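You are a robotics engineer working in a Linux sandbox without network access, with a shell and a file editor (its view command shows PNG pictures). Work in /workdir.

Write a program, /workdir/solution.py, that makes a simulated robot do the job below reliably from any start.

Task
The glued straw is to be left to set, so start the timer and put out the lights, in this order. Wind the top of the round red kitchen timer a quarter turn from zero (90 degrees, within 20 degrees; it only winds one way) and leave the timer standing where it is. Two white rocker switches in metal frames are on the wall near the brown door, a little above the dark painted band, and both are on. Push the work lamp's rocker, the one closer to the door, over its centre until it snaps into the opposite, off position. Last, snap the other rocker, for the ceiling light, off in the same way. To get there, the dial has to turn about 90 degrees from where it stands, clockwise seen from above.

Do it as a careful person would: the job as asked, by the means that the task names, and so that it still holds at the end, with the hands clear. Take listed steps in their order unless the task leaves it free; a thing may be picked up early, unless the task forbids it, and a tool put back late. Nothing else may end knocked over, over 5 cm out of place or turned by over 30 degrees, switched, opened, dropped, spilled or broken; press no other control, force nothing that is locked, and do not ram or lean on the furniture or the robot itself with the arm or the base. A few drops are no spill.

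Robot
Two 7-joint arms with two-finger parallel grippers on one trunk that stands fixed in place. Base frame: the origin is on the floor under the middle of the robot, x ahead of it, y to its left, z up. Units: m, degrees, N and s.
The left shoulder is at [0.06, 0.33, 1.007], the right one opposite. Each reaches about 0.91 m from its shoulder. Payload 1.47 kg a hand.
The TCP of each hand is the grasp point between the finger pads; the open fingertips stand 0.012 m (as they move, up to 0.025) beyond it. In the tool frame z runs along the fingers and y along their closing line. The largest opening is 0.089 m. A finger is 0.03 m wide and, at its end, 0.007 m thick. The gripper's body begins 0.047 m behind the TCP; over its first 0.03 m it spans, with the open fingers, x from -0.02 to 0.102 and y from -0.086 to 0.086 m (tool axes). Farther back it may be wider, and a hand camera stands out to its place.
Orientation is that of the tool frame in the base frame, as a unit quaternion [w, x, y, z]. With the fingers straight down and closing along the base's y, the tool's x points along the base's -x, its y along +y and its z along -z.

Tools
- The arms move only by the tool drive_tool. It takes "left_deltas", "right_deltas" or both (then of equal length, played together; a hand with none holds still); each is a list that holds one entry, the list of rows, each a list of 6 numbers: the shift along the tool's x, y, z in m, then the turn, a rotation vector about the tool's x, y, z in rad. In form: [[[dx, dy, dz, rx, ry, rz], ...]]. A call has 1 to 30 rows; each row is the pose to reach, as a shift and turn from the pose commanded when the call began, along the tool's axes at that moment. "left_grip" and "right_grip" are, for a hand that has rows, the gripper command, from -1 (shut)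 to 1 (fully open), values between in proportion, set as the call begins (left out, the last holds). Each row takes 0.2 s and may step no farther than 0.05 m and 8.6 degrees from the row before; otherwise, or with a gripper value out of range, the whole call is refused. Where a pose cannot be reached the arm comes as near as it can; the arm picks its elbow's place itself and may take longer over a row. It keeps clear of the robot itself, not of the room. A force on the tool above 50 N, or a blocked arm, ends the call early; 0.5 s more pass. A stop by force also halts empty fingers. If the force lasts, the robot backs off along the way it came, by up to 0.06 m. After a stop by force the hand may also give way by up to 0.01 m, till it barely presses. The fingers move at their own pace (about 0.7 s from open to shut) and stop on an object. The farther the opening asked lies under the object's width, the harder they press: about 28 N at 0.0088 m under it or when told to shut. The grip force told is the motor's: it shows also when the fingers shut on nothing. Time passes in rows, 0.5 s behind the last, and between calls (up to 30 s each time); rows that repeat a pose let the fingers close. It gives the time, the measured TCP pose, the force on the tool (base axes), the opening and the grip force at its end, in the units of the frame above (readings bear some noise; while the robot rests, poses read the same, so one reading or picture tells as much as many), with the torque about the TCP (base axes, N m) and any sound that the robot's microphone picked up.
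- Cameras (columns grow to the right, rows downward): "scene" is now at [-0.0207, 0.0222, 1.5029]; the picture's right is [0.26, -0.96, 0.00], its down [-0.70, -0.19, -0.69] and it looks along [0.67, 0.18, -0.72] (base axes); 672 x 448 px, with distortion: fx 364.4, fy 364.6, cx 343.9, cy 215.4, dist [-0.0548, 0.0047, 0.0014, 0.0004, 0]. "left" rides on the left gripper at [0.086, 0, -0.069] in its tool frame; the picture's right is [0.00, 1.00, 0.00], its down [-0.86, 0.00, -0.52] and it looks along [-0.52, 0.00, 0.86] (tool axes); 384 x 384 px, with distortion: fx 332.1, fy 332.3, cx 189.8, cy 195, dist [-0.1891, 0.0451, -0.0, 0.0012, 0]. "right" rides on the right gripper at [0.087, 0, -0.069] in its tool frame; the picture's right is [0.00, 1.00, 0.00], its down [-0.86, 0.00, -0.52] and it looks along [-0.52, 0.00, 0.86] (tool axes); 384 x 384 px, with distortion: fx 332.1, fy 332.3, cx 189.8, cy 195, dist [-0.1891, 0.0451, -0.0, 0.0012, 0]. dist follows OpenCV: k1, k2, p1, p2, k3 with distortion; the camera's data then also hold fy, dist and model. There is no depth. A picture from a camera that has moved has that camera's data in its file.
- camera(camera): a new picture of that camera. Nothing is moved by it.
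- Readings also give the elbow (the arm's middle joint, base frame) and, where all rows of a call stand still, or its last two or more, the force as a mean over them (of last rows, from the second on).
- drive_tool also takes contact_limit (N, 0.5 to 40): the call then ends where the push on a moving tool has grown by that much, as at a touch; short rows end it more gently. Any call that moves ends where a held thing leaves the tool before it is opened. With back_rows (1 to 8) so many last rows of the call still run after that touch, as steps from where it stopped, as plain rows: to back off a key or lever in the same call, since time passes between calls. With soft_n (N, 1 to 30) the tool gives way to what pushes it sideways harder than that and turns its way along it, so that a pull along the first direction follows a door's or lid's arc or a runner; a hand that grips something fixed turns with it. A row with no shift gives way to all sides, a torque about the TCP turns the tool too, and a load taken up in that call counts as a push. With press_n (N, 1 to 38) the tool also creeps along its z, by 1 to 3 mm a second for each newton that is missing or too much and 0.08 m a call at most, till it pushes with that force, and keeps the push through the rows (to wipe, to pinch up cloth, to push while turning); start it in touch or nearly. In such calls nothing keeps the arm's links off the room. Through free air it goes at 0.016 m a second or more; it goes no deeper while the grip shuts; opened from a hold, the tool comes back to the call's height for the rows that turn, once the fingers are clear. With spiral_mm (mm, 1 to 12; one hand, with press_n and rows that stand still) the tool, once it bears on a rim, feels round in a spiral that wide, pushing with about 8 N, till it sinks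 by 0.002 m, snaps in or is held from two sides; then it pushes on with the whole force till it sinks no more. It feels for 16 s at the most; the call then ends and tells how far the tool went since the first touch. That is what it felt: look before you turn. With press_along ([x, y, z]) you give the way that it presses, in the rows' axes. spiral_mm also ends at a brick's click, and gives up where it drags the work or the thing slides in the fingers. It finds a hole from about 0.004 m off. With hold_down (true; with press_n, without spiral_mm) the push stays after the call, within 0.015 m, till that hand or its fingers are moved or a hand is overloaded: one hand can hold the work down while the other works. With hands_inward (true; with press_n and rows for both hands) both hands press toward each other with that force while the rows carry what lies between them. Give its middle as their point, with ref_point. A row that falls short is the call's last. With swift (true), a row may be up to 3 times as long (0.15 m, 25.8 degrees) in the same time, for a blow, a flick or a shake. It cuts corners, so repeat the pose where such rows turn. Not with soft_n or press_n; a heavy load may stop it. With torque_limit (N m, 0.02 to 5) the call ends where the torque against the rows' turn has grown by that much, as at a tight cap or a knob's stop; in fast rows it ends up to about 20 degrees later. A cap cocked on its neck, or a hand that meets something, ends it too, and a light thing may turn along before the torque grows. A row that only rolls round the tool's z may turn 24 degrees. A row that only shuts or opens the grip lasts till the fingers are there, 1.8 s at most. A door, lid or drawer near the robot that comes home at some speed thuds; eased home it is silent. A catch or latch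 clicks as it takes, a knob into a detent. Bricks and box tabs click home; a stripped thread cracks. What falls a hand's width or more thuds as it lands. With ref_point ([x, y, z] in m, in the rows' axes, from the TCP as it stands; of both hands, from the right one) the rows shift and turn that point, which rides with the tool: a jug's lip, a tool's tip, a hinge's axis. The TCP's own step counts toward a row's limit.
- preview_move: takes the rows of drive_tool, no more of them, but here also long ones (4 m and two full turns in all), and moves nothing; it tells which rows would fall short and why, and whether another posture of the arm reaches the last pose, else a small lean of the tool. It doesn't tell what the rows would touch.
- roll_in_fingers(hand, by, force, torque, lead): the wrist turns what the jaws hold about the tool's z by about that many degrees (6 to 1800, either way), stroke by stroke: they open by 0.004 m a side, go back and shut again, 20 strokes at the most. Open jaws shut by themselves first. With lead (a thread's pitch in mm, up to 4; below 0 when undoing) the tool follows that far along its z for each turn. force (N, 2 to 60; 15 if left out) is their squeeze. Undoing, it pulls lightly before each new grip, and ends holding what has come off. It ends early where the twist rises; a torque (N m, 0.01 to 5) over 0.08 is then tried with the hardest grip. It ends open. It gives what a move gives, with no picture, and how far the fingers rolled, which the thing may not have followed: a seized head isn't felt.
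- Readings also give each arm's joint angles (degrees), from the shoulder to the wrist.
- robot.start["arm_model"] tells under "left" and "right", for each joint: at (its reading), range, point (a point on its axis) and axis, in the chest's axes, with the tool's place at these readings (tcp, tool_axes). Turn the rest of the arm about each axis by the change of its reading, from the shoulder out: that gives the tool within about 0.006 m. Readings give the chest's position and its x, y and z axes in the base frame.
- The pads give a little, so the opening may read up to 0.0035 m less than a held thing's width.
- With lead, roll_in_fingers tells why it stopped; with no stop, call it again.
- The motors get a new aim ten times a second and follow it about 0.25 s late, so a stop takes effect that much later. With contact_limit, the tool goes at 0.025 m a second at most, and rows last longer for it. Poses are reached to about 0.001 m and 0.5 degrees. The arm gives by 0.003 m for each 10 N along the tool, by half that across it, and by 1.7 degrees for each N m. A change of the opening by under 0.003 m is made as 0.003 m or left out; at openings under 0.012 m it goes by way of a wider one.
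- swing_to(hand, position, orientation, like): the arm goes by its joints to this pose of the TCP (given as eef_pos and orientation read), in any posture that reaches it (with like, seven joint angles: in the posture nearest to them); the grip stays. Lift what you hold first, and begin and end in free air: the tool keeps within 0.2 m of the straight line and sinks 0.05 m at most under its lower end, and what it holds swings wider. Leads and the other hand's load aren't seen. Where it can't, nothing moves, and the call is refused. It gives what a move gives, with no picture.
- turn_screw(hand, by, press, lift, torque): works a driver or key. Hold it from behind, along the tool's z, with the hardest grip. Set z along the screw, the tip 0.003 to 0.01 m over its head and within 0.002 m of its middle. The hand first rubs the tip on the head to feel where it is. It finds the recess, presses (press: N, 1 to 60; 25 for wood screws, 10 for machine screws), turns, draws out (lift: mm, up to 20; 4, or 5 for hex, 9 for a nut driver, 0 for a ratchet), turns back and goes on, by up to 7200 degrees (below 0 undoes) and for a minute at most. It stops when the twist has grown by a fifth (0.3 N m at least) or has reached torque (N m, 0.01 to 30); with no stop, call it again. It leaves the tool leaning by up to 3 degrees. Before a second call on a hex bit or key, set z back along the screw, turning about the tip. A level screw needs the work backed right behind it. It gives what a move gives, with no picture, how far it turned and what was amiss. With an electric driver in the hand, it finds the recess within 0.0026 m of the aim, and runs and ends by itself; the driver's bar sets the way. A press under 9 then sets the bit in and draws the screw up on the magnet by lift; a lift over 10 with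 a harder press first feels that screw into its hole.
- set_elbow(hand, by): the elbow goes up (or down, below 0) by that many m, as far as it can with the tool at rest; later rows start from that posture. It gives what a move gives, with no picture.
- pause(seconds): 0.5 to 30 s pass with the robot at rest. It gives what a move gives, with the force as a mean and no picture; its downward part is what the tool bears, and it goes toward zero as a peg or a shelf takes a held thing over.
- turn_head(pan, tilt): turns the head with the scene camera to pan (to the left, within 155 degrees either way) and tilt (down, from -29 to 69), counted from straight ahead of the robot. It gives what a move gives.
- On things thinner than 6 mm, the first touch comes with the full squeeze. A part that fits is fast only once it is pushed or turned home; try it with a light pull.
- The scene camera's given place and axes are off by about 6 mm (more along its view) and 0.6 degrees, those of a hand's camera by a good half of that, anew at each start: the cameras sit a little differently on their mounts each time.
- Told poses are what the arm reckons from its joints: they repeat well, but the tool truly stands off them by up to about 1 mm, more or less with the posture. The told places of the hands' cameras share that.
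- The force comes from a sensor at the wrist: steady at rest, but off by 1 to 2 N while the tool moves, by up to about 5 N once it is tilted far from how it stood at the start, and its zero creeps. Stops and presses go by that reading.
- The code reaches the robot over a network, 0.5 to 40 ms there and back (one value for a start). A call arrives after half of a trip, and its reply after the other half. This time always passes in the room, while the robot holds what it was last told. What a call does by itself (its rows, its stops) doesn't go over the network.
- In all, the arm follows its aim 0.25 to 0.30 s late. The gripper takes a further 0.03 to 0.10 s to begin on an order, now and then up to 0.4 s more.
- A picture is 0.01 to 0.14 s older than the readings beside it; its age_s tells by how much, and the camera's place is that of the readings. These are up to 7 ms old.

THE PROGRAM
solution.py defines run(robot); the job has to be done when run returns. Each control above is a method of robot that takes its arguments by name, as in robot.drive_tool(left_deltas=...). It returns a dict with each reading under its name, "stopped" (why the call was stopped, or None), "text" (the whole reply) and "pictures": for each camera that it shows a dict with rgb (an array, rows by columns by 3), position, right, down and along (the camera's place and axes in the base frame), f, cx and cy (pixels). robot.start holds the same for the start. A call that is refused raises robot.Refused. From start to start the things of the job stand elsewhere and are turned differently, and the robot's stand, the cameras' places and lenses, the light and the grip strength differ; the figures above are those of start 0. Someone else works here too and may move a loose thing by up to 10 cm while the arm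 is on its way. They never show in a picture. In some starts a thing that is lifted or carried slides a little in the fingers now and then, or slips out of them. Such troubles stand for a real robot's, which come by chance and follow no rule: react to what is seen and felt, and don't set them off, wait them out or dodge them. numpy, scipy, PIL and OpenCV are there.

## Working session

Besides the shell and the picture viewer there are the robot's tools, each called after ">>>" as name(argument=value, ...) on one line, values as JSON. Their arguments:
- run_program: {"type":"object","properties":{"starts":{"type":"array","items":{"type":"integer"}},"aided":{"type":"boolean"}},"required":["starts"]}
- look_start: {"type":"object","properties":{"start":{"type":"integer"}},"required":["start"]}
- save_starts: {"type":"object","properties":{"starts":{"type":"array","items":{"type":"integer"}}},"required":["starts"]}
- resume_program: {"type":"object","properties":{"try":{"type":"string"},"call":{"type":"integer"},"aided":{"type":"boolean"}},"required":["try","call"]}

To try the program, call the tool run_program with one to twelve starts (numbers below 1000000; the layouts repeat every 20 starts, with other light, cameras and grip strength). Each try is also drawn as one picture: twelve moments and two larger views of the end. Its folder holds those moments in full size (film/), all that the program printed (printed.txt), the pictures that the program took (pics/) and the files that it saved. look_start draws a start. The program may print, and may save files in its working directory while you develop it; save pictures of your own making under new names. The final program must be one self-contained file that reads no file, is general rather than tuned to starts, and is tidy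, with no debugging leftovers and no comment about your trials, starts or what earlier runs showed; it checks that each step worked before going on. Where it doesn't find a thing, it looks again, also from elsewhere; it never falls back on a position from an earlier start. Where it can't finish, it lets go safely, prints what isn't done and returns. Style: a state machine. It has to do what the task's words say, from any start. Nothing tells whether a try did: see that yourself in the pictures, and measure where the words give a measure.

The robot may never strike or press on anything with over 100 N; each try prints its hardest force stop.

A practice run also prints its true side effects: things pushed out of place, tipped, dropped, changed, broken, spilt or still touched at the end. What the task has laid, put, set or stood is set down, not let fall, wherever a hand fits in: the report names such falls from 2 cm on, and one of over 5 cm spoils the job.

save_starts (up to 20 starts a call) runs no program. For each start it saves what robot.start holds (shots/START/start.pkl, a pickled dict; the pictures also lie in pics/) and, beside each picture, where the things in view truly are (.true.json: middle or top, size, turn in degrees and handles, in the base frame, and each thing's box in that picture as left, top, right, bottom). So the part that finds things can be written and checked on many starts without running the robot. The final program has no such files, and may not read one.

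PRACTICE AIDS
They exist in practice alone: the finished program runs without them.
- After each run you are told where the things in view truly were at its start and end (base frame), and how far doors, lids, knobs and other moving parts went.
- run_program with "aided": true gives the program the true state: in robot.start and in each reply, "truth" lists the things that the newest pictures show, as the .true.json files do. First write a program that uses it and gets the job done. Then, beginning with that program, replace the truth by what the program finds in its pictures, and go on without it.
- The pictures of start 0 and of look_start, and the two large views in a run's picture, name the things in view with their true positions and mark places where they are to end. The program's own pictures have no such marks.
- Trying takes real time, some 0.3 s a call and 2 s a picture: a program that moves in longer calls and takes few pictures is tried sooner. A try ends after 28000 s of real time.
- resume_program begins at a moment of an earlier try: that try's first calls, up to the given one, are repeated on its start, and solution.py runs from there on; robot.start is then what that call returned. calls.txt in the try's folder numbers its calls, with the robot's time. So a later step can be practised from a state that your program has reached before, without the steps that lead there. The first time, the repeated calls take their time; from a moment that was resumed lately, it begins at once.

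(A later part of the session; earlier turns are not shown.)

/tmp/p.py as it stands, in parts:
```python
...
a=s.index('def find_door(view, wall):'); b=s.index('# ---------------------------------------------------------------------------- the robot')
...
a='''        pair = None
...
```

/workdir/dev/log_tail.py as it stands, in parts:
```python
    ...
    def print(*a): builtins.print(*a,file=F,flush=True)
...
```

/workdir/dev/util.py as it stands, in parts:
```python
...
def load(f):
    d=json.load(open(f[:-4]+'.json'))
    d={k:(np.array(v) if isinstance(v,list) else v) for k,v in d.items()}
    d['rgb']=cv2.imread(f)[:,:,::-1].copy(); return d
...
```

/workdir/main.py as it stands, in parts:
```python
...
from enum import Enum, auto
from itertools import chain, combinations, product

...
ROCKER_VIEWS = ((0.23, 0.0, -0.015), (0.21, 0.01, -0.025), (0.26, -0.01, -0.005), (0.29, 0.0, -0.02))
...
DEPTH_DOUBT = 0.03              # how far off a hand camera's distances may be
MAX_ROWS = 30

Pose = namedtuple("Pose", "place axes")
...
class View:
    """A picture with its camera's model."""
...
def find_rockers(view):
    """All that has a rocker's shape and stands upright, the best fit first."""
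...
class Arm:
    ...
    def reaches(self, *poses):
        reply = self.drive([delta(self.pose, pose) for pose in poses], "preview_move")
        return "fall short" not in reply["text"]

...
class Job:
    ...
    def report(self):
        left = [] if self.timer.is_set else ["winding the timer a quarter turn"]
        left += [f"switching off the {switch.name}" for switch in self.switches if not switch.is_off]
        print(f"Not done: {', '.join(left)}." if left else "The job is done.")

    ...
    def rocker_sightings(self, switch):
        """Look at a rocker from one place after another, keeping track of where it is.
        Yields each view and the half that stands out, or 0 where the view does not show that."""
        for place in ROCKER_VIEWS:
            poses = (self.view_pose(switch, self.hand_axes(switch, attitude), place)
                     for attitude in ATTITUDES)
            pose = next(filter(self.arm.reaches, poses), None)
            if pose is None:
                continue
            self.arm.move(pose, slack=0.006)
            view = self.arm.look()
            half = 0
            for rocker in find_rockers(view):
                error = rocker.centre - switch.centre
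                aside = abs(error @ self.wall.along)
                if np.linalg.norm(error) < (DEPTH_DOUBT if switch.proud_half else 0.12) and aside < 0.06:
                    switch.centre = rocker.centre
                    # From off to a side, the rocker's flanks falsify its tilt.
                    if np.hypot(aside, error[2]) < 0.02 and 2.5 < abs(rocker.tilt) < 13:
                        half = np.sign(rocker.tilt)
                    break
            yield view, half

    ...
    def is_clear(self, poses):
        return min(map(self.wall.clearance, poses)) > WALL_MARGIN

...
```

>>> run_program(starts=[112,113,114,115,116,117,118,119,133,135,139,145])

```text
start 112: the program ran to its end; ended at 131 s after 85 calls; force stops 0; side effects: none; picture: runs/012_start112/film.png
truly, at the start (base frame, m): dial middle [0.44, -0.065, 0.511], turned to 0.0 degrees (shut 0.0, open 355.0); work lamp switch rocker middle [0.636, -0.05, 1.143], turned to 7.0 degrees (shut -7.0, open 7.0); ceiling light switch rocker middle [0.635, 0.1, 1.143], turned to 7.0 degrees (shut -7.0, open 7.0)
truly, at the end (base frame, m): dial middle [0.441, -0.064, 0.511], turned to 88.5 degrees (shut 0.0, open 355.0); work lamp switch rocker middle [0.636, -0.05, 1.143], turned to -7.0 degrees (shut -7.0, open 7.0); ceiling light switch rocker middle [0.635, 0.1, 1.143], turned to -7.0 degrees (shut -7.0, open 7.0)
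truly, parts that move: dial turns from 0 (shut) to 355 (open) degrees: 0 at the start, 0 to 94.3 on the way, 88.5 at the end; work lamp switch rocker turns from -7 (shut) to 7 (open) degrees: 7 at the start, -7 to 7 on the way, -7 at the end; ceiling light switch rocker turns from -7 (shut) to 7 (open) degrees: 7 at the start, -7 to 7 on the way, -7 at the end
The timer is wound by 95 degrees.
The work lamp is off.
The ceiling light is off.
The job is done.

start 113: the program ran to its end; ended at 123 s after 87 calls; force stops 0; side effects: none; picture: runs/012_start113/film.png
truly, at the start (base frame, m): dial middle [0.441, 0.097, 0.511], turned to 0.0 degrees (shut 0.0, open 355.0); work lamp switch rocker middle [0.661, -0.237, 1.143], turned to 7.0 degrees (shut -7.0, open 7.0); ceiling light switch rocker middle [0.768, -0.131, 1.143], turned to 7.0 degrees (shut -7.0, open 7.0)
truly, at the end (base frame, m): dial middle [0.441, 0.096, 0.511], turned to 88.7 degrees (shut 0.0, open 355.0); work lamp switch rocker middle [0.661, -0.237, 1.143], turned to -7.0 degrees (shut -7.0, open 7.0); ceiling light switch rocker middle [0.768, -0.131, 1.143], turned to -7.0 degrees (shut -7.0, open 7.0)
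truly, parts that move: dial turns from 0 (shut) to 355 (open) degrees: 0 at the start, 0 to 94.7 on the way, 88.7 at the end; work lamp switch rocker turns from -7 (shut) to 7 (open) degrees: 7 at the start, -7 to 7 on the way, -7 at the end; ceiling light switch rocker turns from -7 (shut) to 7 (open) degrees: 7 at the start, -7 to 7 on the way, -7 at the end
The timer is wound by 94 degrees.
The work lamp is off.
The ceiling light is off.
The job is done.

start 114: the program ran to its end; ended at 128 s after 87 calls; force stops 0; side effects: none; picture: runs/012_start114/film.png
truly, at the start (base frame, m): dial middle [0.44, 0.081, 0.511], turned to 0.0 degrees (shut 0.0, open 355.0); work lamp switch rocker middle [0.636, -0.1, 1.143], turned to 7.0 degrees (shut -7.0, open 7.0); ceiling light switch rocker middle [0.636, 0.05, 1.143], turned to 7.0 degrees (shut -7.0, open 7.0)
truly, at the end (base frame, m): dial middle [0.44, 0.08, 0.511], turned to 88.7 degrees (shut 0.0, open 355.0); work lamp switch rocker middle [0.636, -0.1, 1.143], turned to -7.0 degrees (shut -7.0, open 7.0); ceiling light switch rocker middle [0.636, 0.05, 1.143], turned to -7.0 degrees (shut -7.0, open 7.0)
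truly, parts that move: dial turns from 0 (shut) to 355 (open) degrees: 0 at the start, 0 to 94.6 on the way, 88.7 at the end; work lamp switch rocker turns from -7 (shut) to 7 (open) degrees: 7 at the start, -7 to 7 on the way, -7 at the end; ceiling light switch rocker turns from -7 (shut) to 7 (open) degrees: 7 at the start, -7 to 7 on the way, -7 at the end
The timer is wound by 95 degrees.
The work lamp is off.
The ceiling light is off.
The job is done.

start 115: the program ran to its end; ended at 125 s after 87 calls; force stops 0; side effects: none; picture: runs/012_start115/film.png
truly, at the start (base frame, m): dial middle [0.441, 0.097, 0.511], turned to 0.0 degrees (shut 0.0, open 355.0); work lamp switch rocker middle [0.591, -0.167, 1.143], turned to 7.0 degrees (shut -7.0, open 7.0); ceiling light switch rocker middle [0.697, -0.061, 1.143], turned to 7.0 degrees (shut -7.0, open 7.0)
truly, at the end (base frame, m): dial middle [0.442, 0.095, 0.511], turned to 87.3 degrees (shut 0.0, open 355.0); work lamp switch rocker middle [0.591, -0.167, 1.143], turned to -7.0 degrees (shut -7.0, open 7.0); ceiling light switch rocker middle [0.697, -0.061, 1.143], turned to -7.0 degrees (shut -7.0, open 7.0)
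truly, parts that move: dial turns from 0 (shut) to 355 (open) degrees: 0 at the start, 0 to 93.3 on the way, 87.3 at the end; work lamp switch rocker turns from -7 (shut) to 7 (open) degrees: 7 at the start, -7 to 7 on the way, -7 at the end; ceiling light switch rocker turns from -7 (shut) to 7 (open) degrees: 7 at the start, -7 to 7 on the way, -7 at the end
The timer is wound by 93 degrees.
The work lamp is off.
The ceiling light is off.
The job is done.

start 116: the program ran to its end; ended at 125 s after 83 calls; force stops 0; side effects: none; picture: runs/012_start116/film.png
truly, at the start (base frame, m): dial middle [0.44, -0.189, 0.511], turned to 0.0 degrees (shut 0.0, open 355.0); work lamp switch rocker middle [0.636, -0.15, 1.143], turned to 7.0 degrees (shut -7.0, open 7.0); ceiling light switch rocker middle [0.636, 0.0, 1.143], turned to 7.0 degrees (shut -7.0, open 7.0)
truly, at the end (base frame, m): dial middle [0.44, -0.188, 0.511], turned to 89.2 degrees (shut 0.0, open 355.0); work lamp switch rocker middle [0.636, -0.15, 1.143], turned to -7.0 degrees (shut -7.0, open 7.0); ceiling light switch rocker middle [0.636, 0.0, 1.143], turned to -7.0 degrees (shut -7.0, open 7.0)
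truly, parts that move: dial turns from 0 (shut) to 355 (open) degrees: 0 at the start, 0 to 94.9 on the way, 89.2 at the end; work lamp switch rocker turns from -7 (shut) to 7 (open) degrees: 7 at the start, -7 to 7 on the way, -7 at the end; ceiling light switch rocker turns from -7 (shut) to 7 (open) degrees: 7 at the start, -7 to 7 on the way, -7 at the end
The timer is wound by 94 degrees.
The work lamp is off.
The ceiling light is off.
The job is done.

start 117: the program ran to its end; ended at 123 s after 85 calls; force stops 0; side effects: none; picture: runs/012_start117/film.png
truly, at the start (base frame, m): dial middle [0.44, 0.116, 0.511], turned to 0.0 degrees (shut 0.0, open 355.0); work lamp switch rocker middle [0.636, -0.05, 1.143], turned to 7.0 degrees (shut -7.0, open 7.0); ceiling light switch rocker middle [0.635, 0.1, 1.143], turned to 7.0 degrees (shut -7.0, open 7.0)
truly, at the end (base frame, m): dial middle [0.442, 0.116, 0.511], turned to 87.7 degrees (shut 0.0, open 355.0); work lamp switch rocker middle [0.636, -0.05, 1.143], turned to -7.0 degrees (shut -7.0, open 7.0); ceiling light switch rocker middle [0.635, 0.1, 1.143], turned to -7.0 degrees (shut -7.0, open 7.0)
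truly, parts that move: dial turns from 0 (shut) to 355 (open) degrees: 0 at the start, 0 to 93.8 on the way, 87.7 at the end; work lamp switch rocker turns from -7 (shut) to 7 (open) degrees: 7 at the start, -7 to 7 on the way, -7 at the end; ceiling light switch rocker turns from -7 (shut) to 7 (open) degrees: 7 at the start, -7 to 7 on the way, -7 at the end
The timer is wound by 94 degrees.
The work lamp is off.
The ceiling light is off.
The job is done.

start 118: the program ran to its end; ended at 130 s after 85 calls; force stops 0; side effects: none; picture: runs/012_start118/film.png
truly, at the start (base frame, m): dial middle [0.44, 0.098, 0.511], turned to 0.0 degrees (shut 0.0, open 355.0); work lamp switch rocker middle [0.636, -0.05, 1.143], turned to 7.0 degrees (shut -7.0, open 7.0); ceiling light switch rocker middle [0.636, 0.1, 1.143], turned to 7.0 degrees (shut -7.0, open 7.0)
truly, at the end (base frame, m): dial middle [0.441, 0.098, 0.511], turned to 88.4 degrees (shut 0.0, open 355.0); work lamp switch rocker middle [0.636, -0.05, 1.143], turned to -7.0 degrees (shut -7.0, open 7.0); ceiling light switch rocker middle [0.636, 0.1, 1.143], turned to -7.0 degrees (shut -7.0, open 7.0)
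truly, parts that move: dial turns from 0 (shut) to 355 (open) degrees: 0 at the start, 0 to 94.5 on the way, 88.4 at the end; work lamp switch rocker turns from -7 (shut) to 7 (open) degrees: 7 at the start, -7 to 7 on the way, -7 at the end; ceiling light switch rocker turns from -7 (shut) to 7 (open) degrees: 7 at the start, -7 to 7 on the way, -7 at the end
The timer is wound by 95 degrees.
The work lamp is off.
The ceiling light is off.
The job is done.

start 119: the program ran to its end; ended at 137 s after 86 calls; force stops 0; side effects: none; picture: runs/012_start119/film.png
truly, at the start (base frame, m): dial middle [0.497, -0.02, 0.511], turned to 0.0 degrees (shut 0.0, open 355.0); work lamp switch rocker middle [0.836, -0.1, 1.143], turned to 7.0 degrees (shut -7.0, open 7.0); ceiling light switch rocker middle [0.835, 0.05, 1.143], turned to 7.0 degrees (shut -7.0, open 7.0)
truly, at the end (base frame, m): dial middle [0.499, -0.019, 0.511], turned to 89.5 degrees (shut 0.0, open 355.0); work lamp switch rocker middle [0.836, -0.1, 1.143], turned to -7.0 degrees (shut -7.0, open 7.0); ceiling light switch rocker middle [0.835, 0.05, 1.143], turned to -7.0 degrees (shut -7.0, open 7.0)
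truly, parts that move: dial turns from 0 (shut) to 355 (open) degrees: 0 at the start, 0 to 95.9 on the way, 89.5 at the end; work lamp switch rocker turns from -7 (shut) to 7 (open) degrees: 7 at the start, -7 to 7 on the way, -7 at the end; ceiling light switch rocker turns from -7 (shut) to 7 (open) degrees: 7 at the start, -7 to 7 on the way, -7 at the end
The timer is wound by 96 degrees.
The work lamp is off.
The ceiling light is off.
The job is done.

start 133: the program ran to its end; ended at 125 s after 85 calls; force stops 0; side effects: none; picture: runs/012_start133/film.png
truly, at the start (base frame, m): dial middle [0.441, 0.097, 0.511], turned to 0.0 degrees (shut 0.0, open 355.0); work lamp switch rocker middle [0.661, -0.237, 1.143], turned to 7.0 degrees (shut -7.0, open 7.0); ceiling light switch rocker middle [0.768, -0.131, 1.143], turned to 7.0 degrees (shut -7.0, open 7.0)
truly, at the end (base frame, m): dial middle [0.441, 0.097, 0.511], turned to 88.9 degrees (shut 0.0, open 355.0); work lamp switch rocker middle [0.661, -0.237, 1.143], turned to -7.0 degrees (shut -7.0, open 7.0); ceiling light switch rocker middle [0.768, -0.131, 1.143], turned to -7.0 degrees (shut -7.0, open 7.0)
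truly, parts that move: dial turns from 0 (shut) to 355 (open) degrees: 0 at the start, 0 to 95.1 on the way, 88.9 at the end; work lamp switch rocker turns from -7 (shut) to 7 (open) degrees: 7 at the start, -7 to 7 on the way, -7 at the end; ceiling light switch rocker turns from -7 (shut) to 7 (open) degrees: 7 at the start, -7 to 7 on the way, -7 at the end
The timer is wound by 95 degrees.
The work lamp is off.
The ceiling light is off.
The job is done.

start 135: the program ran to its end; ended at 124 s after 87 calls; force stops 0; side effects: none; picture: runs/012_start135/film.png
truly, at the start (base frame, m): dial middle [0.441, 0.097, 0.511], turned to 0.0 degrees (shut 0.0, open 355.0); work lamp switch rocker middle [0.591, -0.167, 1.143], turned to 7.0 degrees (shut -7.0, open 7.0); ceiling light switch rocker middle [0.697, -0.061, 1.143], turned to 7.0 degrees (shut -7.0, open 7.0)
truly, at the end (base frame, m): dial middle [0.441, 0.096, 0.511], turned to 88.0 degrees (shut 0.0, open 355.0); work lamp switch rocker middle [0.591, -0.167, 1.143], turned to -7.0 degrees (shut -7.0, open 7.0); ceiling light switch rocker middle [0.697, -0.061, 1.143], turned to -7.0 degrees (shut -7.0, open 7.0)
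truly, parts that move: dial turns from 0 (shut) to 355 (open) degrees: 0 at the start, 0 to 93.7 on the way, 88 at the end; work lamp switch rocker turns from -7 (shut) to 7 (open) degrees: 7 at the start, -7 to 7 on the way, -7 at the end; ceiling light switch rocker turns from -7 (shut) to 7 (open) degrees: 7 at the start, -7 to 7 on the way, -7 at the end
The timer is wound by 94 degrees.
The work lamp is off.
The ceiling light is off.
The job is done.

start 139: the program ran to its end; ended at 135 s after 86 calls; force stops 0; side effects: none; picture: runs/012_start139/film.png
truly, at the start (base frame, m): dial middle [0.497, -0.02, 0.511], turned to 0.0 degrees (shut 0.0, open 355.0); work lamp switch rocker middle [0.836, -0.1, 1.143], turned to 7.0 degrees (shut -7.0, open 7.0); ceiling light switch rocker middle [0.836, 0.05, 1.143], turned to 7.0 degrees (shut -7.0, open 7.0)
truly, at the end (base frame, m): dial middle [0.499, -0.018, 0.511], turned to 89.3 degrees (shut 0.0, open 355.0); work lamp switch rocker middle [0.836, -0.1, 1.143], turned to -7.0 degrees (shut -7.0, open 7.0); ceiling light switch rocker middle [0.836, 0.05, 1.143], turned to -7.0 degrees (shut -7.0, open 7.0)
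truly, parts that move: dial turns from 0 (shut) to 355 (open) degrees: 0 at the start, 0 to 95.4 on the way, 89.3 at the end; work lamp switch rocker turns from -7 (shut) to 7 (open) degrees: 7 at the start, -7 to 7 on the way, -7 at the end; ceiling light switch rocker turns from -7 (shut) to 7 (open) degrees: 7 at the start, -7 to 7 on the way, -7 at the end
The timer is wound by 95 degrees.
The work lamp is off.
The ceiling light is off.
The job is done.

start 145: the program ran to its end; ended at 128 s after 83 calls; force stops 0; side effects: none; picture: runs/012_start145/film.png
truly, at the start (base frame, m): dial middle [0.431, -0.02, 0.511], turned to 0.0 degrees (shut 0.0, open 355.0); work lamp switch rocker middle [0.586, -0.1, 1.143], turned to 7.0 degrees (shut -7.0, open 7.0); ceiling light switch rocker middle [0.586, 0.05, 1.143], turned to 7.0 degrees (shut -7.0, open 7.0)
truly, at the end (base frame, m): dial middle [0.434, -0.018, 0.511], turned to 86.2 degrees (shut 0.0, open 355.0); work lamp switch rocker middle [0.586, -0.1, 1.143], turned to -7.0 degrees (shut -7.0, open 7.0); ceiling light switch rocker middle [0.586, 0.05, 1.143], turned to -7.0 degrees (shut -7.0, open 7.0)
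truly, parts that move: dial turns from 0 (shut) to 355 (open) degrees: 0 at the start, 0 to 91.9 on the way, 86.2 at the end; work lamp switch rocker turns from -7 (shut) to 7 (open) degrees: 7 at the start, -7 to 7 on the way, -7 at the end; ceiling light switch rocker turns from -7 (shut) to 7 (open) degrees: 7 at the start, -7 to 7 on the way, -7 at the end
The timer is wound by 92 degrees.
The work lamp is off.
The ceiling light is off.
The job is done.
```

```bash
cd /workdir && cat > dev/t4.py <<'E'
import sys,re,glob,json; sys.path[:0]=['.','dev']
import numpy as np, main as M, cv2
for r in sorted(sum((glob.glob(p) for p in sys.argv[1:]),[])):
    s=int(r.split('start')[1]); L=open(r+'/log.txt').read()
    T={t['name']:t for j in glob.glob(f'shots/{s%20}/pics/*.true.json') for t in json.load(open(j))['things']}
    o=[]
    for m,n in zip(re.finditer(r"'contact_limit': [6-9]\.0\} (\[[^]]*\])(.*)",L),['work lamp switch rocker','ceiling light switch rocker']):
        p=np.array(eval(m.group(1))); row=re.search(r'row (\d+)',m.group(2)).group(1)
        if n in T:
            c=np.array(T[n]['centre']); d=p-c; o.append('side%3.0f z%3.0f row%s %s'%(1000*d@T[n]['axis'],1000*d[2],row,'K' if 'click' in m.group(2) else '-'))
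        else: o.append('? row%s'%row)
    tl=[round(float(x)) for x in re.findall(r"find_rockers \[Rocker\(centre=array\(\[[^]]*\]\), tilt=np.float64\(([-0-9.]+)",L)]
    w=re.search(r"press_n.*\] [-0-9.]+ (0\.0\d+) ([0-9.]+)",L)
    print(s,L.count('== '),'none:',L.count('locate_timer None'),L.count('find_rockers []'),L.count('scale_shift None'),L.count('find_door None'),'|'.join(o),tl,w.groups())
E
python dev/t4.py 'runs/009_*' 'runs/012_*'
```

```text
100 16 none: 0 0 0 0 side -1 z 32 row23 K|side -1 z 32 row23 K [2, 7, 8, 6, -7, 5, -7] ('0.0619', '25.3')
101 16 none: 0 0 0 0 side -1 z 27 row17 K|side -2 z 28 row16 K [1, 6, 8, 5, -5, 5, -7] ('0.0616', '24.0')
102 16 none: 0 0 0 0 side -1 z 31 row20 K|side -1 z 30 row20 K [2, 5, 7, 5, -7, 4, -5] ('0.0616', '28.3')
103 16 none: 0 0 0 0 side  0 z 29 row17 K|side  0 z 30 row17 K [0, 7, 6, 7, -7, 6, -6] ('0.0612', '28.2')
104 16 none: 0 0 0 0 side -2 z 29 row18 K|side -3 z 28 row19 K [1, 6, 8, 5, -7, 6, -5] ('0.0619', '28.4')
105 16 none: 0 0 0 0 side -1 z 32 row18 K|side -2 z 31 row18 K [1, 6, 7, 6, -7, 7, -5] ('0.0612', '27.7')
106 16 none: 0 0 0 0 side -0 z 24 row18 K|side -0 z 25 row18 K [3, 4, 5, 5, -7, 7, -7] ('0.0621', '28.4')
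107 16 none: 0 0 0 0 side  4 z 26 row13 K|side  4 z 26 row12 K [1, 7, 6, 7, -7, 7, -7] ('0.0617', '28.6')
108 16 none: 0 0 0 0 side -4 z 26 row16 K|side -4 z 26 row15 K [0, 7, 5, 6, -6, 6, -7] ('0.0619', '28.3')
109 16 none: 0 0 0 0 side -1 z 26 row17 K|side -2 z 26 row17 K [0, 5, 8, 6, -7, 6, -7] ('0.0621', '27.4')
110 16 none: 0 0 0 0 side -3 z 30 row15 K|side -3 z 31 row16 K [2, 7, 7, 5, -7, 7, -6] ('0.0619', '27.9')
111 16 none: 0 0 0 0 side -3 z 30 row17 K|side -3 z 30 row18 K [3, 6, 6, 4, -7, 7, -7] ('0.0612', '28.0')
112 16 none: 0 0 0 0 side -0 z 26 row16 K|side -1 z 26 row16 K [2, 6, 6, 4, -7, 6, -7] ('0.0612', '27.7')
113 16 none: 0 0 0 1 side -1 z 30 row14 K|side  3 z 26 row16 K [6, 5, 6, 7, 5, -8, 6, -6] ('0.0616', '28.0')
114 16 none: 0 0 0 0 side  2 z 26 row15 K|side  2 z 28 row15 K [3, 6, 6, 6, -8, 7, -7] ('0.0619', '27.8')
115 16 none: 0 0 0 1 side -4 z 31 row22 K|side -0 z 26 row21 K [7, 7, 6, 6, 7, -7, 7, -7] ('0.0616', '26.7')
116 16 none: 0 0 0 0 side -5 z 28 row16 K|side -4 z 27 row16 K [2, 6, 7, 7, -7, 7, -5] ('0.0615', '25.6')
117 16 none: 0 0 0 0 side  1 z 28 row17 K|side  1 z 28 row16 K [2, 6, 7, 6, -7, 6, -7] ('0.062', '25.9')
118 16 none: 0 0 0 0 side  3 z 32 row20 K|side  3 z 32 row20 K [2, 7, 9, 6, -8, 6, -7] ('0.0619', '23.1')
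119 16 none: 0 0 0 0 side  4 z 24 row20 K|side  9 z 20 row19 K [0, 7, 7, 6, -6, 6, -6] ('0.0612', '27.7')
133 16 none: 0 0 0 0 side  0 z 30 row19 K|side  5 z 25 row19 K [7, 3, 7, 7, 8, -8, 5, -6] ('0.0617', '23.1')
135 16 none: 0 0 0 1 side  1 z 28 row15 K|side  6 z 25 row15 K [5, 4, 7, 6, 7, -7, 7, -7] ('0.0616', '27.4')
139 16 none: 0 0 0 0 side  1 z 26 row18 K|side  6 z 21 row18 K [0, 7, 8, 6, -8, 7, -6] ('0.0611', '19.3')
145 16 none: 0 0 0 0 side  1 z 30 row18 K|side  1 z 29 row19 K [1, 6, 6, 6, -7, 5, -7] ('0.0616', '27.2')
```

```bash
cd /workdir && (python -m pyflakes main.py 2>&1 | head); awk 'length>100{print FILENAME":"FNR": "length": "$0}' main.py; grep -nE "open\(|truth|imwrite|start [0-9]|TODO|debug" main.py; python - <<'E'
import re,ast
s=open('main.py').read(); t=ast.parse(s)
names=[n.name for n in ast.walk(t) if isinstance(n,(ast.FunctionDef,ast.ClassDef))]+[x.id for n in t.body if isinstance(n,ast.Assign) for tg in n.targets for x in ast.walk(tg) if isinstance(x,ast.Name)]+[a.asname or a.name for n in t.body if isinstance(n,(ast.Import,ast.ImportFrom)) for a in n.names]
print([n for n in names if len(re.findall(r'\b'+n+r'\b',s,re.I))<2])
E
sed -n '/^    def find_switches/,/^    def find_timer/p;/^    def face_rocker/,$p;/^    def let_go/,/^    # ---/p' main.py
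```

```text
python3.13: No module named pyflakes
main.py:39: 101: ROCKER_VIEWS = ((0.23, 0.0, -0.015), (0.21, 0.01, -0.025), (0.26, -0.01, -0.005), (0.29, 0.0, -0.02))
main.py:312: 102:         pair = [view.origin + ray * drop / ray[2] for ray in (one - view.origin, other - view.origin)]
main.py:502: 101:         left += [f"switching off the {switch.name}" for switch in self.switches if not switch.is_off]
main.py:595: 105:                 if np.linalg.norm(error) < (DEPTH_DOUBT if switch.proud_half else 0.12) and aside < 0.06:
main.py:622: 101:         if not (self.is_clear([*way, goal, *onward]) and self.arm.reaches(*way[::2], goal, *onward)):
main.py:647: 101:         middles = side * np.array(sorted(range(-50, 151, 10), key=lambda middle: abs(middle - wish)))
main.py:844: 103:             raise DeadEnd(f"the timer is wound by {timer.wound:.0f} degrees and cannot be turned back")
['product']
    def let_go(self):
        """Release what the working hand holds and draw it back along its fingers."""
        if self.arm is None:
            return
        if self.arm.reading("opening") > 0.01:
            self.arm.grip(1)
        if self.arm.pose.place[2] < PARK_HEIGHT - 0.1:
            self.leave_timer()
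        elif self.wall.clearance(self.arm.pose) < 0.06:
            self.arm.shift(-0.08 * self.wall.inward)
        self.arm.grip(1)

    # ------------------------------------------------------------------------ at the switches
    def find_switches(self):
        """The head finds the two switches roughly, and which of them is nearer to the door."""
        tries = self.attempt("find the switches and the door", len(SWITCH_TILTS))
        pair = white = None
        for view in self.body.look_round(SWITCH_TILTS[tries]):
            if pair is None:
                pair = find_switch_pair(view)
                if pair is None:
                    continue
                white = view.colours(np.array([pair])).mean((0, 1))
            door = find_door(view, Wall(*pair), white)
            if door is not None:
                self.wall = Wall(*pair)
                pair.sort(key=lambda centre: np.linalg.norm(centre - door))
                self.switches = [Switch(name, centre) for name, centre in zip(SWITCH_NAMES, pair)]
                self.pusher = self.arm_for(self.wall.point, tries)
                return State.MEASURE_SWITCHES
        return State.FIND_SWITCHES

    def measure_switches(self):
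        """A hand sees both rockers from near by while the lights are on, and so fixes the wall."""
        self.employ(self.pusher)
        error = np.zeros(3)
        for switch in self.switches:
            rough = switch.centre
            switch.centre = rough + error
            switch.proud_half = next((half for _, half in self.rocker_sightings(switch) if half), 0)
            if not switch.proud_half:
                self.park(self.arm)
                return State.FIND_SWITCHES
            error = switch.centre - rough
        self.wall.point = np.mean([switch.centre for switch in self.switches], axis=0)
        self.park(self.arm)
        return State.FIND_TIMER

    def find_timer(self):
    def face_rocker(self):
        """Bring a hand before the next rocker and take aim; after a failed try, the other hand."""
        switch = self.next_switch()
        if self.attempt(f"reach the {switch.name}'s switch", 8):
            self.pusher = self.other(self.pusher)
        self.employ(self.pusher)
        for view, half in self.rocker_sightings(switch):
            switch.brightness = switch.brightness or view.rgb.mean()
            if half:
                break
        return State.PUSH_ROCKER if switch.brightness else State.FACE_ROCKER

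    def push_rocker(self):
        """Push the half that stood out while on; to push it once more changes nothing."""
        arm, switch = self.arm, self.next_switch()
        axes = self.plan_push(switch)
        if axes is None:
            arm.raise_elbow()
            axes = self.plan_push(switch)
        if axes is None:
            return State.FACE_ROCKER
        force = PUSH_FORCES[self.attempt(f"switch off the {switch.name}", len(PUSH_FORCES))]
        ready = self.push_pose(switch, axes, -DEPTH_DOUBT)
        arm.grip(-1)
        arm.move(ready, slack=0.002)
        reply = arm.feel(self.push_pose(switch, axes, DEPTH_DOUBT), force)
        switch.clicked |= "click" in reply["text"]
        arm.move(ready, slack=0.005)
        arm.grip(1)
        return State.CHECK_ROCKER

    def check_rocker(self):
        """Two of three signs must agree: it clicked, it is darker, the other half stands out."""
        switch = self.next_switch()
        for view, half in self.rocker_sightings(switch):
            signs = (switch.clicked, view.rgb.mean() < 0.85 * switch.brightness,
                     half == -switch.proud_half)
            switch.is_off = sum(signs) >= 2
            if half or switch.is_off:
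                break
        if switch.is_off:
            print(f"The {switch.name} is off.")
        return State.FACE_ROCKER if self.next_switch() else State.WITHDRAW

    def withdraw(self):
        self.park(self.arm)
        return State.END

    def recover(self):
        """Get clear of everything and take the job up at its first unfinished step."""
        self.mishaps = 1 + self.attempt("get past a mishap", 4)
        self.let_go()
        if self.arm:
            self.park(self.arm)
        if not all(switch.proud_half for switch in self.switches):
            return State.FIND_SWITCHES
        if not self.timer.is_set:
            return State.FIND_TIMER
        return State.FACE_ROCKER if self.next_switch() else State.END

    def give_up(self):
        self.let_go()
        return State.END


def run(robot):
    Job(robot).run()
```

```bash
cd /workdir && cat > /tmp/p.py <<'E'
s=open('main.py').read()
def rep(a,b,n=1):
    global s
    assert s.count(a)==n,(a,s.count(a))
    s=s.replace(a,b)
rep("chain, combinations, product","chain, combinations")
rep("((0.23, 0.0, -0.015), (0.21, 0.01, -0.025), (0.26, -0.01, -0.005), (0.29, 0.0, -0.02))","((0.23, 0, -0.015), (0.21, 0.01, -0.025), (0.26, -0.01, -0.005), (0.29, 0, -0.02))")
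rep("[view.origin + ray * drop / ray[2] for ray in (one - view.origin, other - view.origin)]","[view.origin + ray * drop / ray[2] for ray in np.array([one, other]) - view.origin]")
rep('''        left = [] if self.timer.is_set else ["winding the timer a quarter turn"]
        left += [f"switching off the {switch.name}" for switch in self.switches if not switch.is_off]
''','''        steps = {"winding the timer a quarter turn": self.timer.is_set,
                 **{f"switching off the {switch.name}": switch.is_off for switch in self.switches}}
        left = [step for step, done in steps.items() if not done]
''')
rep('''                if np.linalg.norm(error) < (DEPTH_DOUBT if switch.proud_half else 0.12) and aside < 0.06:
''','''                if np.linalg.norm(error) < doubt and aside < 0.06:
''')
rep('''        for place in ROCKER_VIEWS:
''','''        doubt = DEPTH_DOUBT if switch.proud_half else HEAD_DOUBT
        for place in ROCKER_VIEWS:
''')
rep('''MAX_ROWS = 30
''','''HEAD_DOUBT = 0.12               # and those of the head's camera
MAX_ROWS = 30
''')
rep('''        if not (self.is_clear([*way, goal, *onward]) and self.arm.reaches(*way[::2], goal, *onward)):
''','''        rest = [goal, *onward]
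        if not (self.is_clear(way + rest) and self.arm.reaches(*way[::2], *rest)):
''')
rep("key=lambda middle: abs(middle - wish)","key=lambda yaw: abs(yaw - wish)")
rep('''f"the timer is wound by {timer.wound:.0f} degrees and cannot be turned back"''','''f"the timer is wound by {timer.wound:.0f} degrees, which is too far"''')
rep('''"""Release what the working hand holds and draw it back along its fingers."""''','''"""Release what the working hand holds and draw it back from the timer or the wall."""''')
open('main.py','w').write(s)
E
python /tmp/p.py && awk 'length>100' main.py; python -c "import main" && cp main.py solution.py && cmp main.py solution.py && wc -l solution.py
```

```text
922 solution.py
```

>>> run_program(starts=[5000,12342,7703,40405,91827,3309,66611,250013,777775,31416,808018,999999])

```text
start 5000: the program ran to its end; ended at 125 s after 85 calls; force stops 0; side effects: none; picture: runs/013_start5000/film.png
truly, at the start (base frame, m): dial middle [0.44, 0.067, 0.511], turned to 0.0 degrees (shut 0.0, open 355.0); work lamp switch rocker middle [0.636, -0.05, 1.143], turned to 7.0 degrees (shut -7.0, open 7.0); ceiling light switch rocker middle [0.636, 0.1, 1.143], turned to 7.0 degrees (shut -7.0, open 7.0)
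truly, at the end (base frame, m): dial middle [0.44, 0.067, 0.511], turned to 88.2 degrees (shut 0.0, open 355.0); work lamp switch rocker middle [0.636, -0.05, 1.143], turned to -7.0 degrees (shut -7.0, open 7.0); ceiling light switch rocker middle [0.636, 0.1, 1.143], turned to -7.0 degrees (shut -7.0, open 7.0)
truly, parts that move: dial turns from 0 (shut) to 355 (open) degrees: 0 at the start, 0 to 94.3 on the way, 88.2 at the end; work lamp switch rocker turns from -7 (shut) to 7 (open) degrees: 7 at the start, -7 to 7 on the way, -7 at the end; ceiling light switch rocker turns from -7 (shut) to 7 (open) degrees: 7 at the start, -7 to 7 on the way, -7 at the end
The timer is wound by 95 degrees.
The work lamp is off.
The ceiling light is off.
The job is done.

start 12342: the program ran to its end; ended at 132 s after 85 calls; force stops 0; side effects: none; picture: runs/013_start12342/film.png
truly, at the start (base frame, m): dial middle [0.49, -0.143, 0.511], turned to 0.0 degrees (shut 0.0, open 355.0); work lamp switch rocker middle [0.686, -0.05, 1.143], turned to 7.0 degrees (shut -7.0, open 7.0); ceiling light switch rocker middle [0.686, 0.1, 1.143], turned to 7.0 degrees (shut -7.0, open 7.0)
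truly, at the end (base frame, m): dial middle [0.492, -0.142, 0.511], turned to 88.7 degrees (shut 0.0, open 355.0); work lamp switch rocker middle [0.686, -0.05, 1.143], turned to -7.0 degrees (shut -7.0, open 7.0); ceiling light switch rocker middle [0.686, 0.1, 1.143], turned to -7.0 degrees (shut -7.0, open 7.0)
truly, parts that move: dial turns from 0 (shut) to 355 (open) degrees: 0 at the start, 0 to 94.7 on the way, 88.7 at the end; work lamp switch rocker turns from -7 (shut) to 7 (open) degrees: 7 at the start, -7 to 7 on the way, -7 at the end; ceiling light switch rocker turns from -7 (shut) to 7 (open) degrees: 7 at the start, -7 to 7 on the way, -7 at the end
The timer is wound by 95 degrees.
The work lamp is off.
The ceiling light is off.
The job is done.

start 7703: the program ran to its end; ended at 125 s after 83 calls; force stops 0; side effects: none; picture: runs/013_start7703/film.png
truly, at the start (base frame, m): dial middle [0.44, -0.122, 0.511], turned to 0.0 degrees (shut 0.0, open 355.0); work lamp switch rocker middle [0.636, -0.15, 1.143], turned to 7.0 degrees (shut -7.0, open 7.0); ceiling light switch rocker middle [0.636, 0.0, 1.143], turned to 7.0 degrees (shut -7.0, open 7.0)
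truly, at the end (base frame, m): dial middle [0.441, -0.12, 0.511], turned to 88.2 degrees (shut 0.0, open 355.0); work lamp switch rocker middle [0.636, -0.15, 1.143], turned to -7.0 degrees (shut -7.0, open 7.0); ceiling light switch rocker middle [0.636, 0.0, 1.143], turned to -7.0 degrees (shut -7.0, open 7.0)
truly, parts that move: dial turns from 0 (shut) to 355 (open) degrees: 0 at the start, 0 to 93.7 on the way, 88.2 at the end; work lamp switch rocker turns from -7 (shut) to 7 (open) degrees: 7 at the start, -7 to 7 on the way, -7 at the end; ceiling light switch rocker turns from -7 (shut) to 7 (open) degrees: 7 at the start, -7 to 7 on the way, -7 at the end
The timer is wound by 93 degrees.
The work lamp is off.
The ceiling light is off.
The job is done.

start 40405: the program ran to its end; ended at 127 s after 83 calls; force stops 0; side effects: none; picture: runs/013_start40405/film.png
truly, at the start (base frame, m): dial middle [0.431, -0.02, 0.511], turned to 0.0 degrees (shut 0.0, open 355.0); work lamp switch rocker middle [0.586, -0.1, 1.143], turned to 7.0 degrees (shut -7.0, open 7.0); ceiling light switch rocker middle [0.585, 0.05, 1.143], turned to 7.0 degrees (shut -7.0, open 7.0)
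truly, at the end (base frame, m): dial middle [0.432, -0.019, 0.511], turned to 88.4 degrees (shut 0.0, open 355.0); work lamp switch rocker middle [0.586, -0.1, 1.143], turned to -7.0 degrees (shut -7.0, open 7.0); ceiling light switch rocker middle [0.585, 0.05, 1.143], turned to -7.0 degrees (shut -7.0, open 7.0)
truly, parts that move: dial turns from 0 (shut) to 355 (open) degrees: 0 at the start, 0 to 94.1 on the way, 88.4 at the end; work lamp switch rocker turns from -7 (shut) to 7 (open) degrees: 7 at the start, -7 to 7 on the way, -7 at the end; ceiling light switch rocker turns from -7 (shut) to 7 (open) degrees: 7 at the start, -7 to 7 on the way, -7 at the end
The timer is wound by 94 degrees.
The work lamp is off.
The ceiling light is off.
The job is done.

start 91827: the program ran to its end; ended at 126 s after 83 calls; force stops 0; side effects: none; picture: runs/013_start91827/film.png
truly, at the start (base frame, m): dial middle [0.44, -0.2, 0.511], turned to 0.0 degrees (shut 0.0, open 355.0); work lamp switch rocker middle [0.636, -0.1, 1.143], turned to 7.0 degrees (shut -7.0, open 7.0); ceiling light switch rocker middle [0.635, 0.05, 1.143], turned to 7.0 degrees (shut -7.0, open 7.0)
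truly, at the end (base frame, m): dial middle [0.441, -0.2, 0.511], turned to 88.9 degrees (shut 0.0, open 355.0); work lamp switch rocker middle [0.636, -0.1, 1.143], turned to -7.0 degrees (shut -7.0, open 7.0); ceiling light switch rocker middle [0.635, 0.05, 1.143], turned to -7.0 degrees (shut -7.0, open 7.0)
truly, parts that move: dial turns from 0 (shut) to 355 (open) degrees: 0 at the start, 0 to 94.7 on the way, 88.9 at the end; work lamp switch rocker turns from -7 (shut) to 7 (open) degrees: 7 at the start, -7 to 7 on the way, -7 at the end; ceiling light switch rocker turns from -7 (shut) to 7 (open) degrees: 7 at the start, -7 to 7 on the way, -7 at the end
The timer is wound by 94 degrees.
The work lamp is off.
The ceiling light is off.
The job is done.

start 3309: the program ran to its end; ended at 129 s after 87 calls; force stops 0; side effects: none; picture: runs/013_start3309/film.png
truly, at the start (base frame, m): dial middle [0.44, 0.068, 0.511], turned to 0.0 degrees (shut 0.0, open 355.0); work lamp switch rocker middle [0.636, -0.1, 1.143], turned to 7.0 degrees (shut -7.0, open 7.0); ceiling light switch rocker middle [0.636, 0.05, 1.143], turned to 7.0 degrees (shut -7.0, open 7.0)
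truly, at the end (base frame, m): dial middle [0.442, 0.067, 0.511], turned to 86.5 degrees (shut 0.0, open 355.0); work lamp switch rocker middle [0.636, -0.1, 1.143], turned to -7.0 degrees (shut -7.0, open 7.0); ceiling light switch rocker middle [0.636, 0.05, 1.143], turned to -7.0 degrees (shut -7.0, open 7.0)
truly, parts that move: dial turns from 0 (shut) to 355 (open) degrees: 0 at the start, 0 to 92.8 on the way, 86.5 at the end; work lamp switch rocker turns from -7 (shut) to 7 (open) degrees: 7 at the start, -7 to 7 on the way, -7 at the end; ceiling light switch rocker turns from -7 (shut) to 7 (open) degrees: 7 at the start, -7 to 7 on the way, -7 at the end
The timer is wound by 93 degrees.
The work lamp is off.
The ceiling light is off.
The job is done.

start 66611: the program ran to its end; ended at 131 s after 83 calls; force stops 0; side effects: none; picture: runs/013_start66611/film.png
truly, at the start (base frame, m): dial middle [0.423, -0.02, 0.511], turned to 0.0 degrees (shut 0.0, open 355.0); work lamp switch rocker middle [0.586, -0.1, 1.143], turned to 7.0 degrees (shut -7.0, open 7.0); ceiling light switch rocker middle [0.586, 0.05, 1.143], turned to 7.0 degrees (shut -7.0, open 7.0)
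truly, at the end (base frame, m): dial middle [0.424, -0.019, 0.511], turned to 88.5 degrees (shut 0.0, open 355.0); work lamp switch rocker middle [0.586, -0.1, 1.143], turned to -7.0 degrees (shut -7.0, open 7.0); ceiling light switch rocker middle [0.586, 0.05, 1.143], turned to -7.0 degrees (shut -7.0, open 7.0)
truly, parts that move: dial turns from 0 (shut) to 355 (open) degrees: 0 at the start, 0 to 94.2 on the way, 88.5 at the end; work lamp switch rocker turns from -7 (shut) to 7 (open) degrees: 7 at the start, -7 to 7 on the way, -7 at the end; ceiling light switch rocker turns from -7 (shut) to 7 (open) degrees: 7 at the start, -7 to 7 on the way, -7 at the end
The timer is wound by 95 degrees.
The work lamp is off.
The ceiling light is off.
The job is done.

start 250013: the program ran to its end; ended at 126 s after 87 calls; force stops 0; side effects: none; picture: runs/013_start250013/film.png
truly, at the start (base frame, m): dial middle [0.441, 0.097, 0.511], turned to 0.0 degrees (shut 0.0, open 355.0); work lamp switch rocker middle [0.661, -0.237, 1.143], turned to 7.0 degrees (shut -7.0, open 7.0); ceiling light switch rocker middle [0.768, -0.131, 1.143], turned to 7.0 degrees (shut -7.0, open 7.0)
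truly, at the end (base frame, m): dial middle [0.442, 0.096, 0.511], turned to 89.2 degrees (shut 0.0, open 355.0); work lamp switch rocker middle [0.661, -0.237, 1.143], turned to -7.0 degrees (shut -7.0, open 7.0); ceiling light switch rocker middle [0.768, -0.131, 1.143], turned to -7.0 degrees (shut -7.0, open 7.0)
truly, parts that move: dial turns from 0 (shut) to 355 (open) degrees: 0 at the start, 0 to 95.2 on the way, 89.2 at the end; work lamp switch rocker turns from -7 (shut) to 7 (open) degrees: 7 at the start, -7 to 7 on the way, -7 at the end; ceiling light switch rocker turns from -7 (shut) to 7 (open) degrees: 7 at the start, -7 to 7 on the way, -7 at the end
The timer is wound by 95 degrees.
The work lamp is off.
The ceiling light is off.
The job is done.

start 777775: the program ran to its end; ended at 126 s after 87 calls; force stops 0; side effects: none; picture: runs/013_start777775/film.png
truly, at the start (base frame, m): dial middle [0.441, 0.097, 0.511], turned to 0.0 degrees (shut 0.0, open 355.0); work lamp switch rocker middle [0.591, -0.167, 1.143], turned to 7.0 degrees (shut -7.0, open 7.0); ceiling light switch rocker middle [0.697, -0.061, 1.143], turned to 7.0 degrees (shut -7.0, open 7.0)
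truly, at the end (base frame, m): dial middle [0.442, 0.096, 0.511], turned to 88.5 degrees (shut 0.0, open 355.0); work lamp switch rocker middle [0.591, -0.167, 1.143], turned to -7.0 degrees (shut -7.0, open 7.0); ceiling light switch rocker middle [0.697, -0.061, 1.143], turned to -7.0 degrees (shut -7.0, open 7.0)
truly, parts that move: dial turns from 0 (shut) to 355 (open) degrees: 0 at the start, 0 to 94.4 on the way, 88.5 at the end; work lamp switch rocker turns from -7 (shut) to 7 (open) degrees: 7 at the start, -7 to 7 on the way, -7 at the end; ceiling light switch rocker turns from -7 (shut) to 7 (open) degrees: 7 at the start, -7 to 7 on the way, -7 at the end
The timer is wound by 94 degrees.
The work lamp is off.
The ceiling light is off.
The job is done.

start 31416: the program ran to its end; ended at 126 s after 83 calls; force stops 0; side effects: none; picture: runs/013_start31416/film.png
truly, at the start (base frame, m): dial middle [0.44, -0.189, 0.511], turned to 0.0 degrees (shut 0.0, open 355.0); work lamp switch rocker middle [0.636, -0.15, 1.143], turned to 7.0 degrees (shut -7.0, open 7.0); ceiling light switch rocker middle [0.636, 0.0, 1.143], turned to 7.0 degrees (shut -7.0, open 7.0)
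truly, at the end (base frame, m): dial middle [0.44, -0.189, 0.511], turned to 89.4 degrees (shut 0.0, open 355.0); work lamp switch rocker middle [0.636, -0.15, 1.143], turned to -7.0 degrees (shut -7.0, open 7.0); ceiling light switch rocker middle [0.636, 0.0, 1.143], turned to -7.0 degrees (shut -7.0, open 7.0)
truly, parts that move: dial turns from 0 (shut) to 355 (open) degrees: 0 at the start, 0 to 95 on the way, 89.4 at the end; work lamp switch rocker turns from -7 (shut) to 7 (open) degrees: 7 at the start, -7 to 7 on the way, -7 at the end; ceiling light switch rocker turns from -7 (shut) to 7 (open) degrees: 7 at the start, -7 to 7 on the way, -7 at the end
The timer is wound by 95 degrees.
The work lamp is off.
The ceiling light is off.
The job is done.

start 808018: the program ran to its end; ended at 125 s after 85 calls; force stops 0; side effects: none; picture: runs/013_start808018/film.png
truly, at the start (base frame, m): dial middle [0.44, 0.098, 0.511], turned to 0.0 degrees (shut 0.0, open 355.0); work lamp switch rocker middle [0.636, -0.05, 1.143], turned to 7.0 degrees (shut -7.0, open 7.0); ceiling light switch rocker middle [0.636, 0.1, 1.143], turned to 7.0 degrees (shut -7.0, open 7.0)
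truly, at the end (base frame, m): dial middle [0.442, 0.098, 0.511], turned to 86.9 degrees (shut 0.0, open 355.0); work lamp switch rocker middle [0.636, -0.05, 1.143], turned to -7.0 degrees (shut -7.0, open 7.0); ceiling light switch rocker middle [0.636, 0.1, 1.143], turned to -7.0 degrees (shut -7.0, open 7.0)
truly, parts that move: dial turns from 0 (shut) to 355 (open) degrees: 0 at the start, 0 to 93 on the way, 86.9 at the end; work lamp switch rocker turns from -7 (shut) to 7 (open) degrees: 7 at the start, -7 to 7 on the way, -7 at the end; ceiling light switch rocker turns from -7 (shut) to 7 (open) degrees: 7 at the start, -7 to 7 on the way, -7 at the end
The timer is wound by 94 degrees.
The work lamp is off.
The ceiling light is off.
The job is done.

start 999999: the program ran to its end; ended at 132 s after 86 calls; force stops 0; side effects: none; picture: runs/013_start999999/film.png
truly, at the start (base frame, m): dial middle [0.497, -0.02, 0.511], turned to 0.0 degrees (shut 0.0, open 355.0); work lamp switch rocker middle [0.836, -0.1, 1.143], turned to 7.0 degrees (shut -7.0, open 7.0); ceiling light switch rocker middle [0.835, 0.05, 1.143], turned to 7.0 degrees (shut -7.0, open 7.0)
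truly, at the end (base frame, m): dial middle [0.5, -0.018, 0.511], turned to 89.8 degrees (shut 0.0, open 355.0); work lamp switch rocker middle [0.836, -0.1, 1.143], turned to -7.0 degrees (shut -7.0, open 7.0); ceiling light switch rocker middle [0.835, 0.05, 1.143], turned to -7.0 degrees (shut -7.0, open 7.0)
truly, parts that move: dial turns from 0 (shut) to 355 (open) degrees: 0 at the start, 0 to 96 on the way, 89.8 at the end; work lamp switch rocker turns from -7 (shut) to 7 (open) degrees: 7 at the start, -7 to 7 on the way, -7 at the end; ceiling light switch rocker turns from -7 (shut) to 7 (open) degrees: 7 at the start, -7 to 7 on the way, -7 at the end
The timer is wound by 96 degrees.
The work lamp is off.
The ceiling light is off.
The job is done.
```

```bash
cd /workdir && python - <<'E'
import sys; sys.path[:0]=['.','dev']
import main as M, util, glob
for r in sorted(glob.glob('runs/013_*')):
    fs=sorted(glob.glob(r+'/pics/*.png'))[-4:]
    o=[M.find_rockers(M.View(util.load(f))) for f in fs]
    print(r.split('start')[1].rjust(6),' '.join('y%+.2f:%+.0f'%(k[0].centre[1],k[0].tilt) if k else 'none' for k in o))
E
cmp main.py solution.py && echo same
```

```text
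 12342 y-0.05:+6 y-0.05:-8 y+0.10:+5 y+0.10:-7
250013 y-0.23:+6 y-0.24:-7 y-0.13:+6 y-0.13:-7
 31416 y-0.15:+5 y-0.15:-7 y-0.00:+3 y-0.00:-5
  3309 y-0.10:+6 y-0.10:-7 y+0.05:+7 y+0.05:-6
 40405 y-0.10:+5 y-0.10:-8 y+0.05:+7 y+0.05:-7
  5000 y-0.05:+6 y-0.05:-7 y+0.10:+5 y+0.10:-6
 66611 y-0.10:+7 y-0.10:-7 y+0.05:+7 y+0.05:-8
  7703 y-0.15:+5 y-0.15:-7 y-0.00:+5 y-0.00:-6
777775 y-0.17:+7 y-0.17:-8 y-0.07:+6 y-0.07:-7
808018 y-0.05:+6 y-0.05:-6 y+0.10:+6 y+0.10:-7
 91827 y-0.10:+7 y-0.10:-5 y+0.05:+5 y+0.05:-7
999999 y-0.10:+4 y-0.10:-7 y+0.05:+6 y+0.05:-6
same
```

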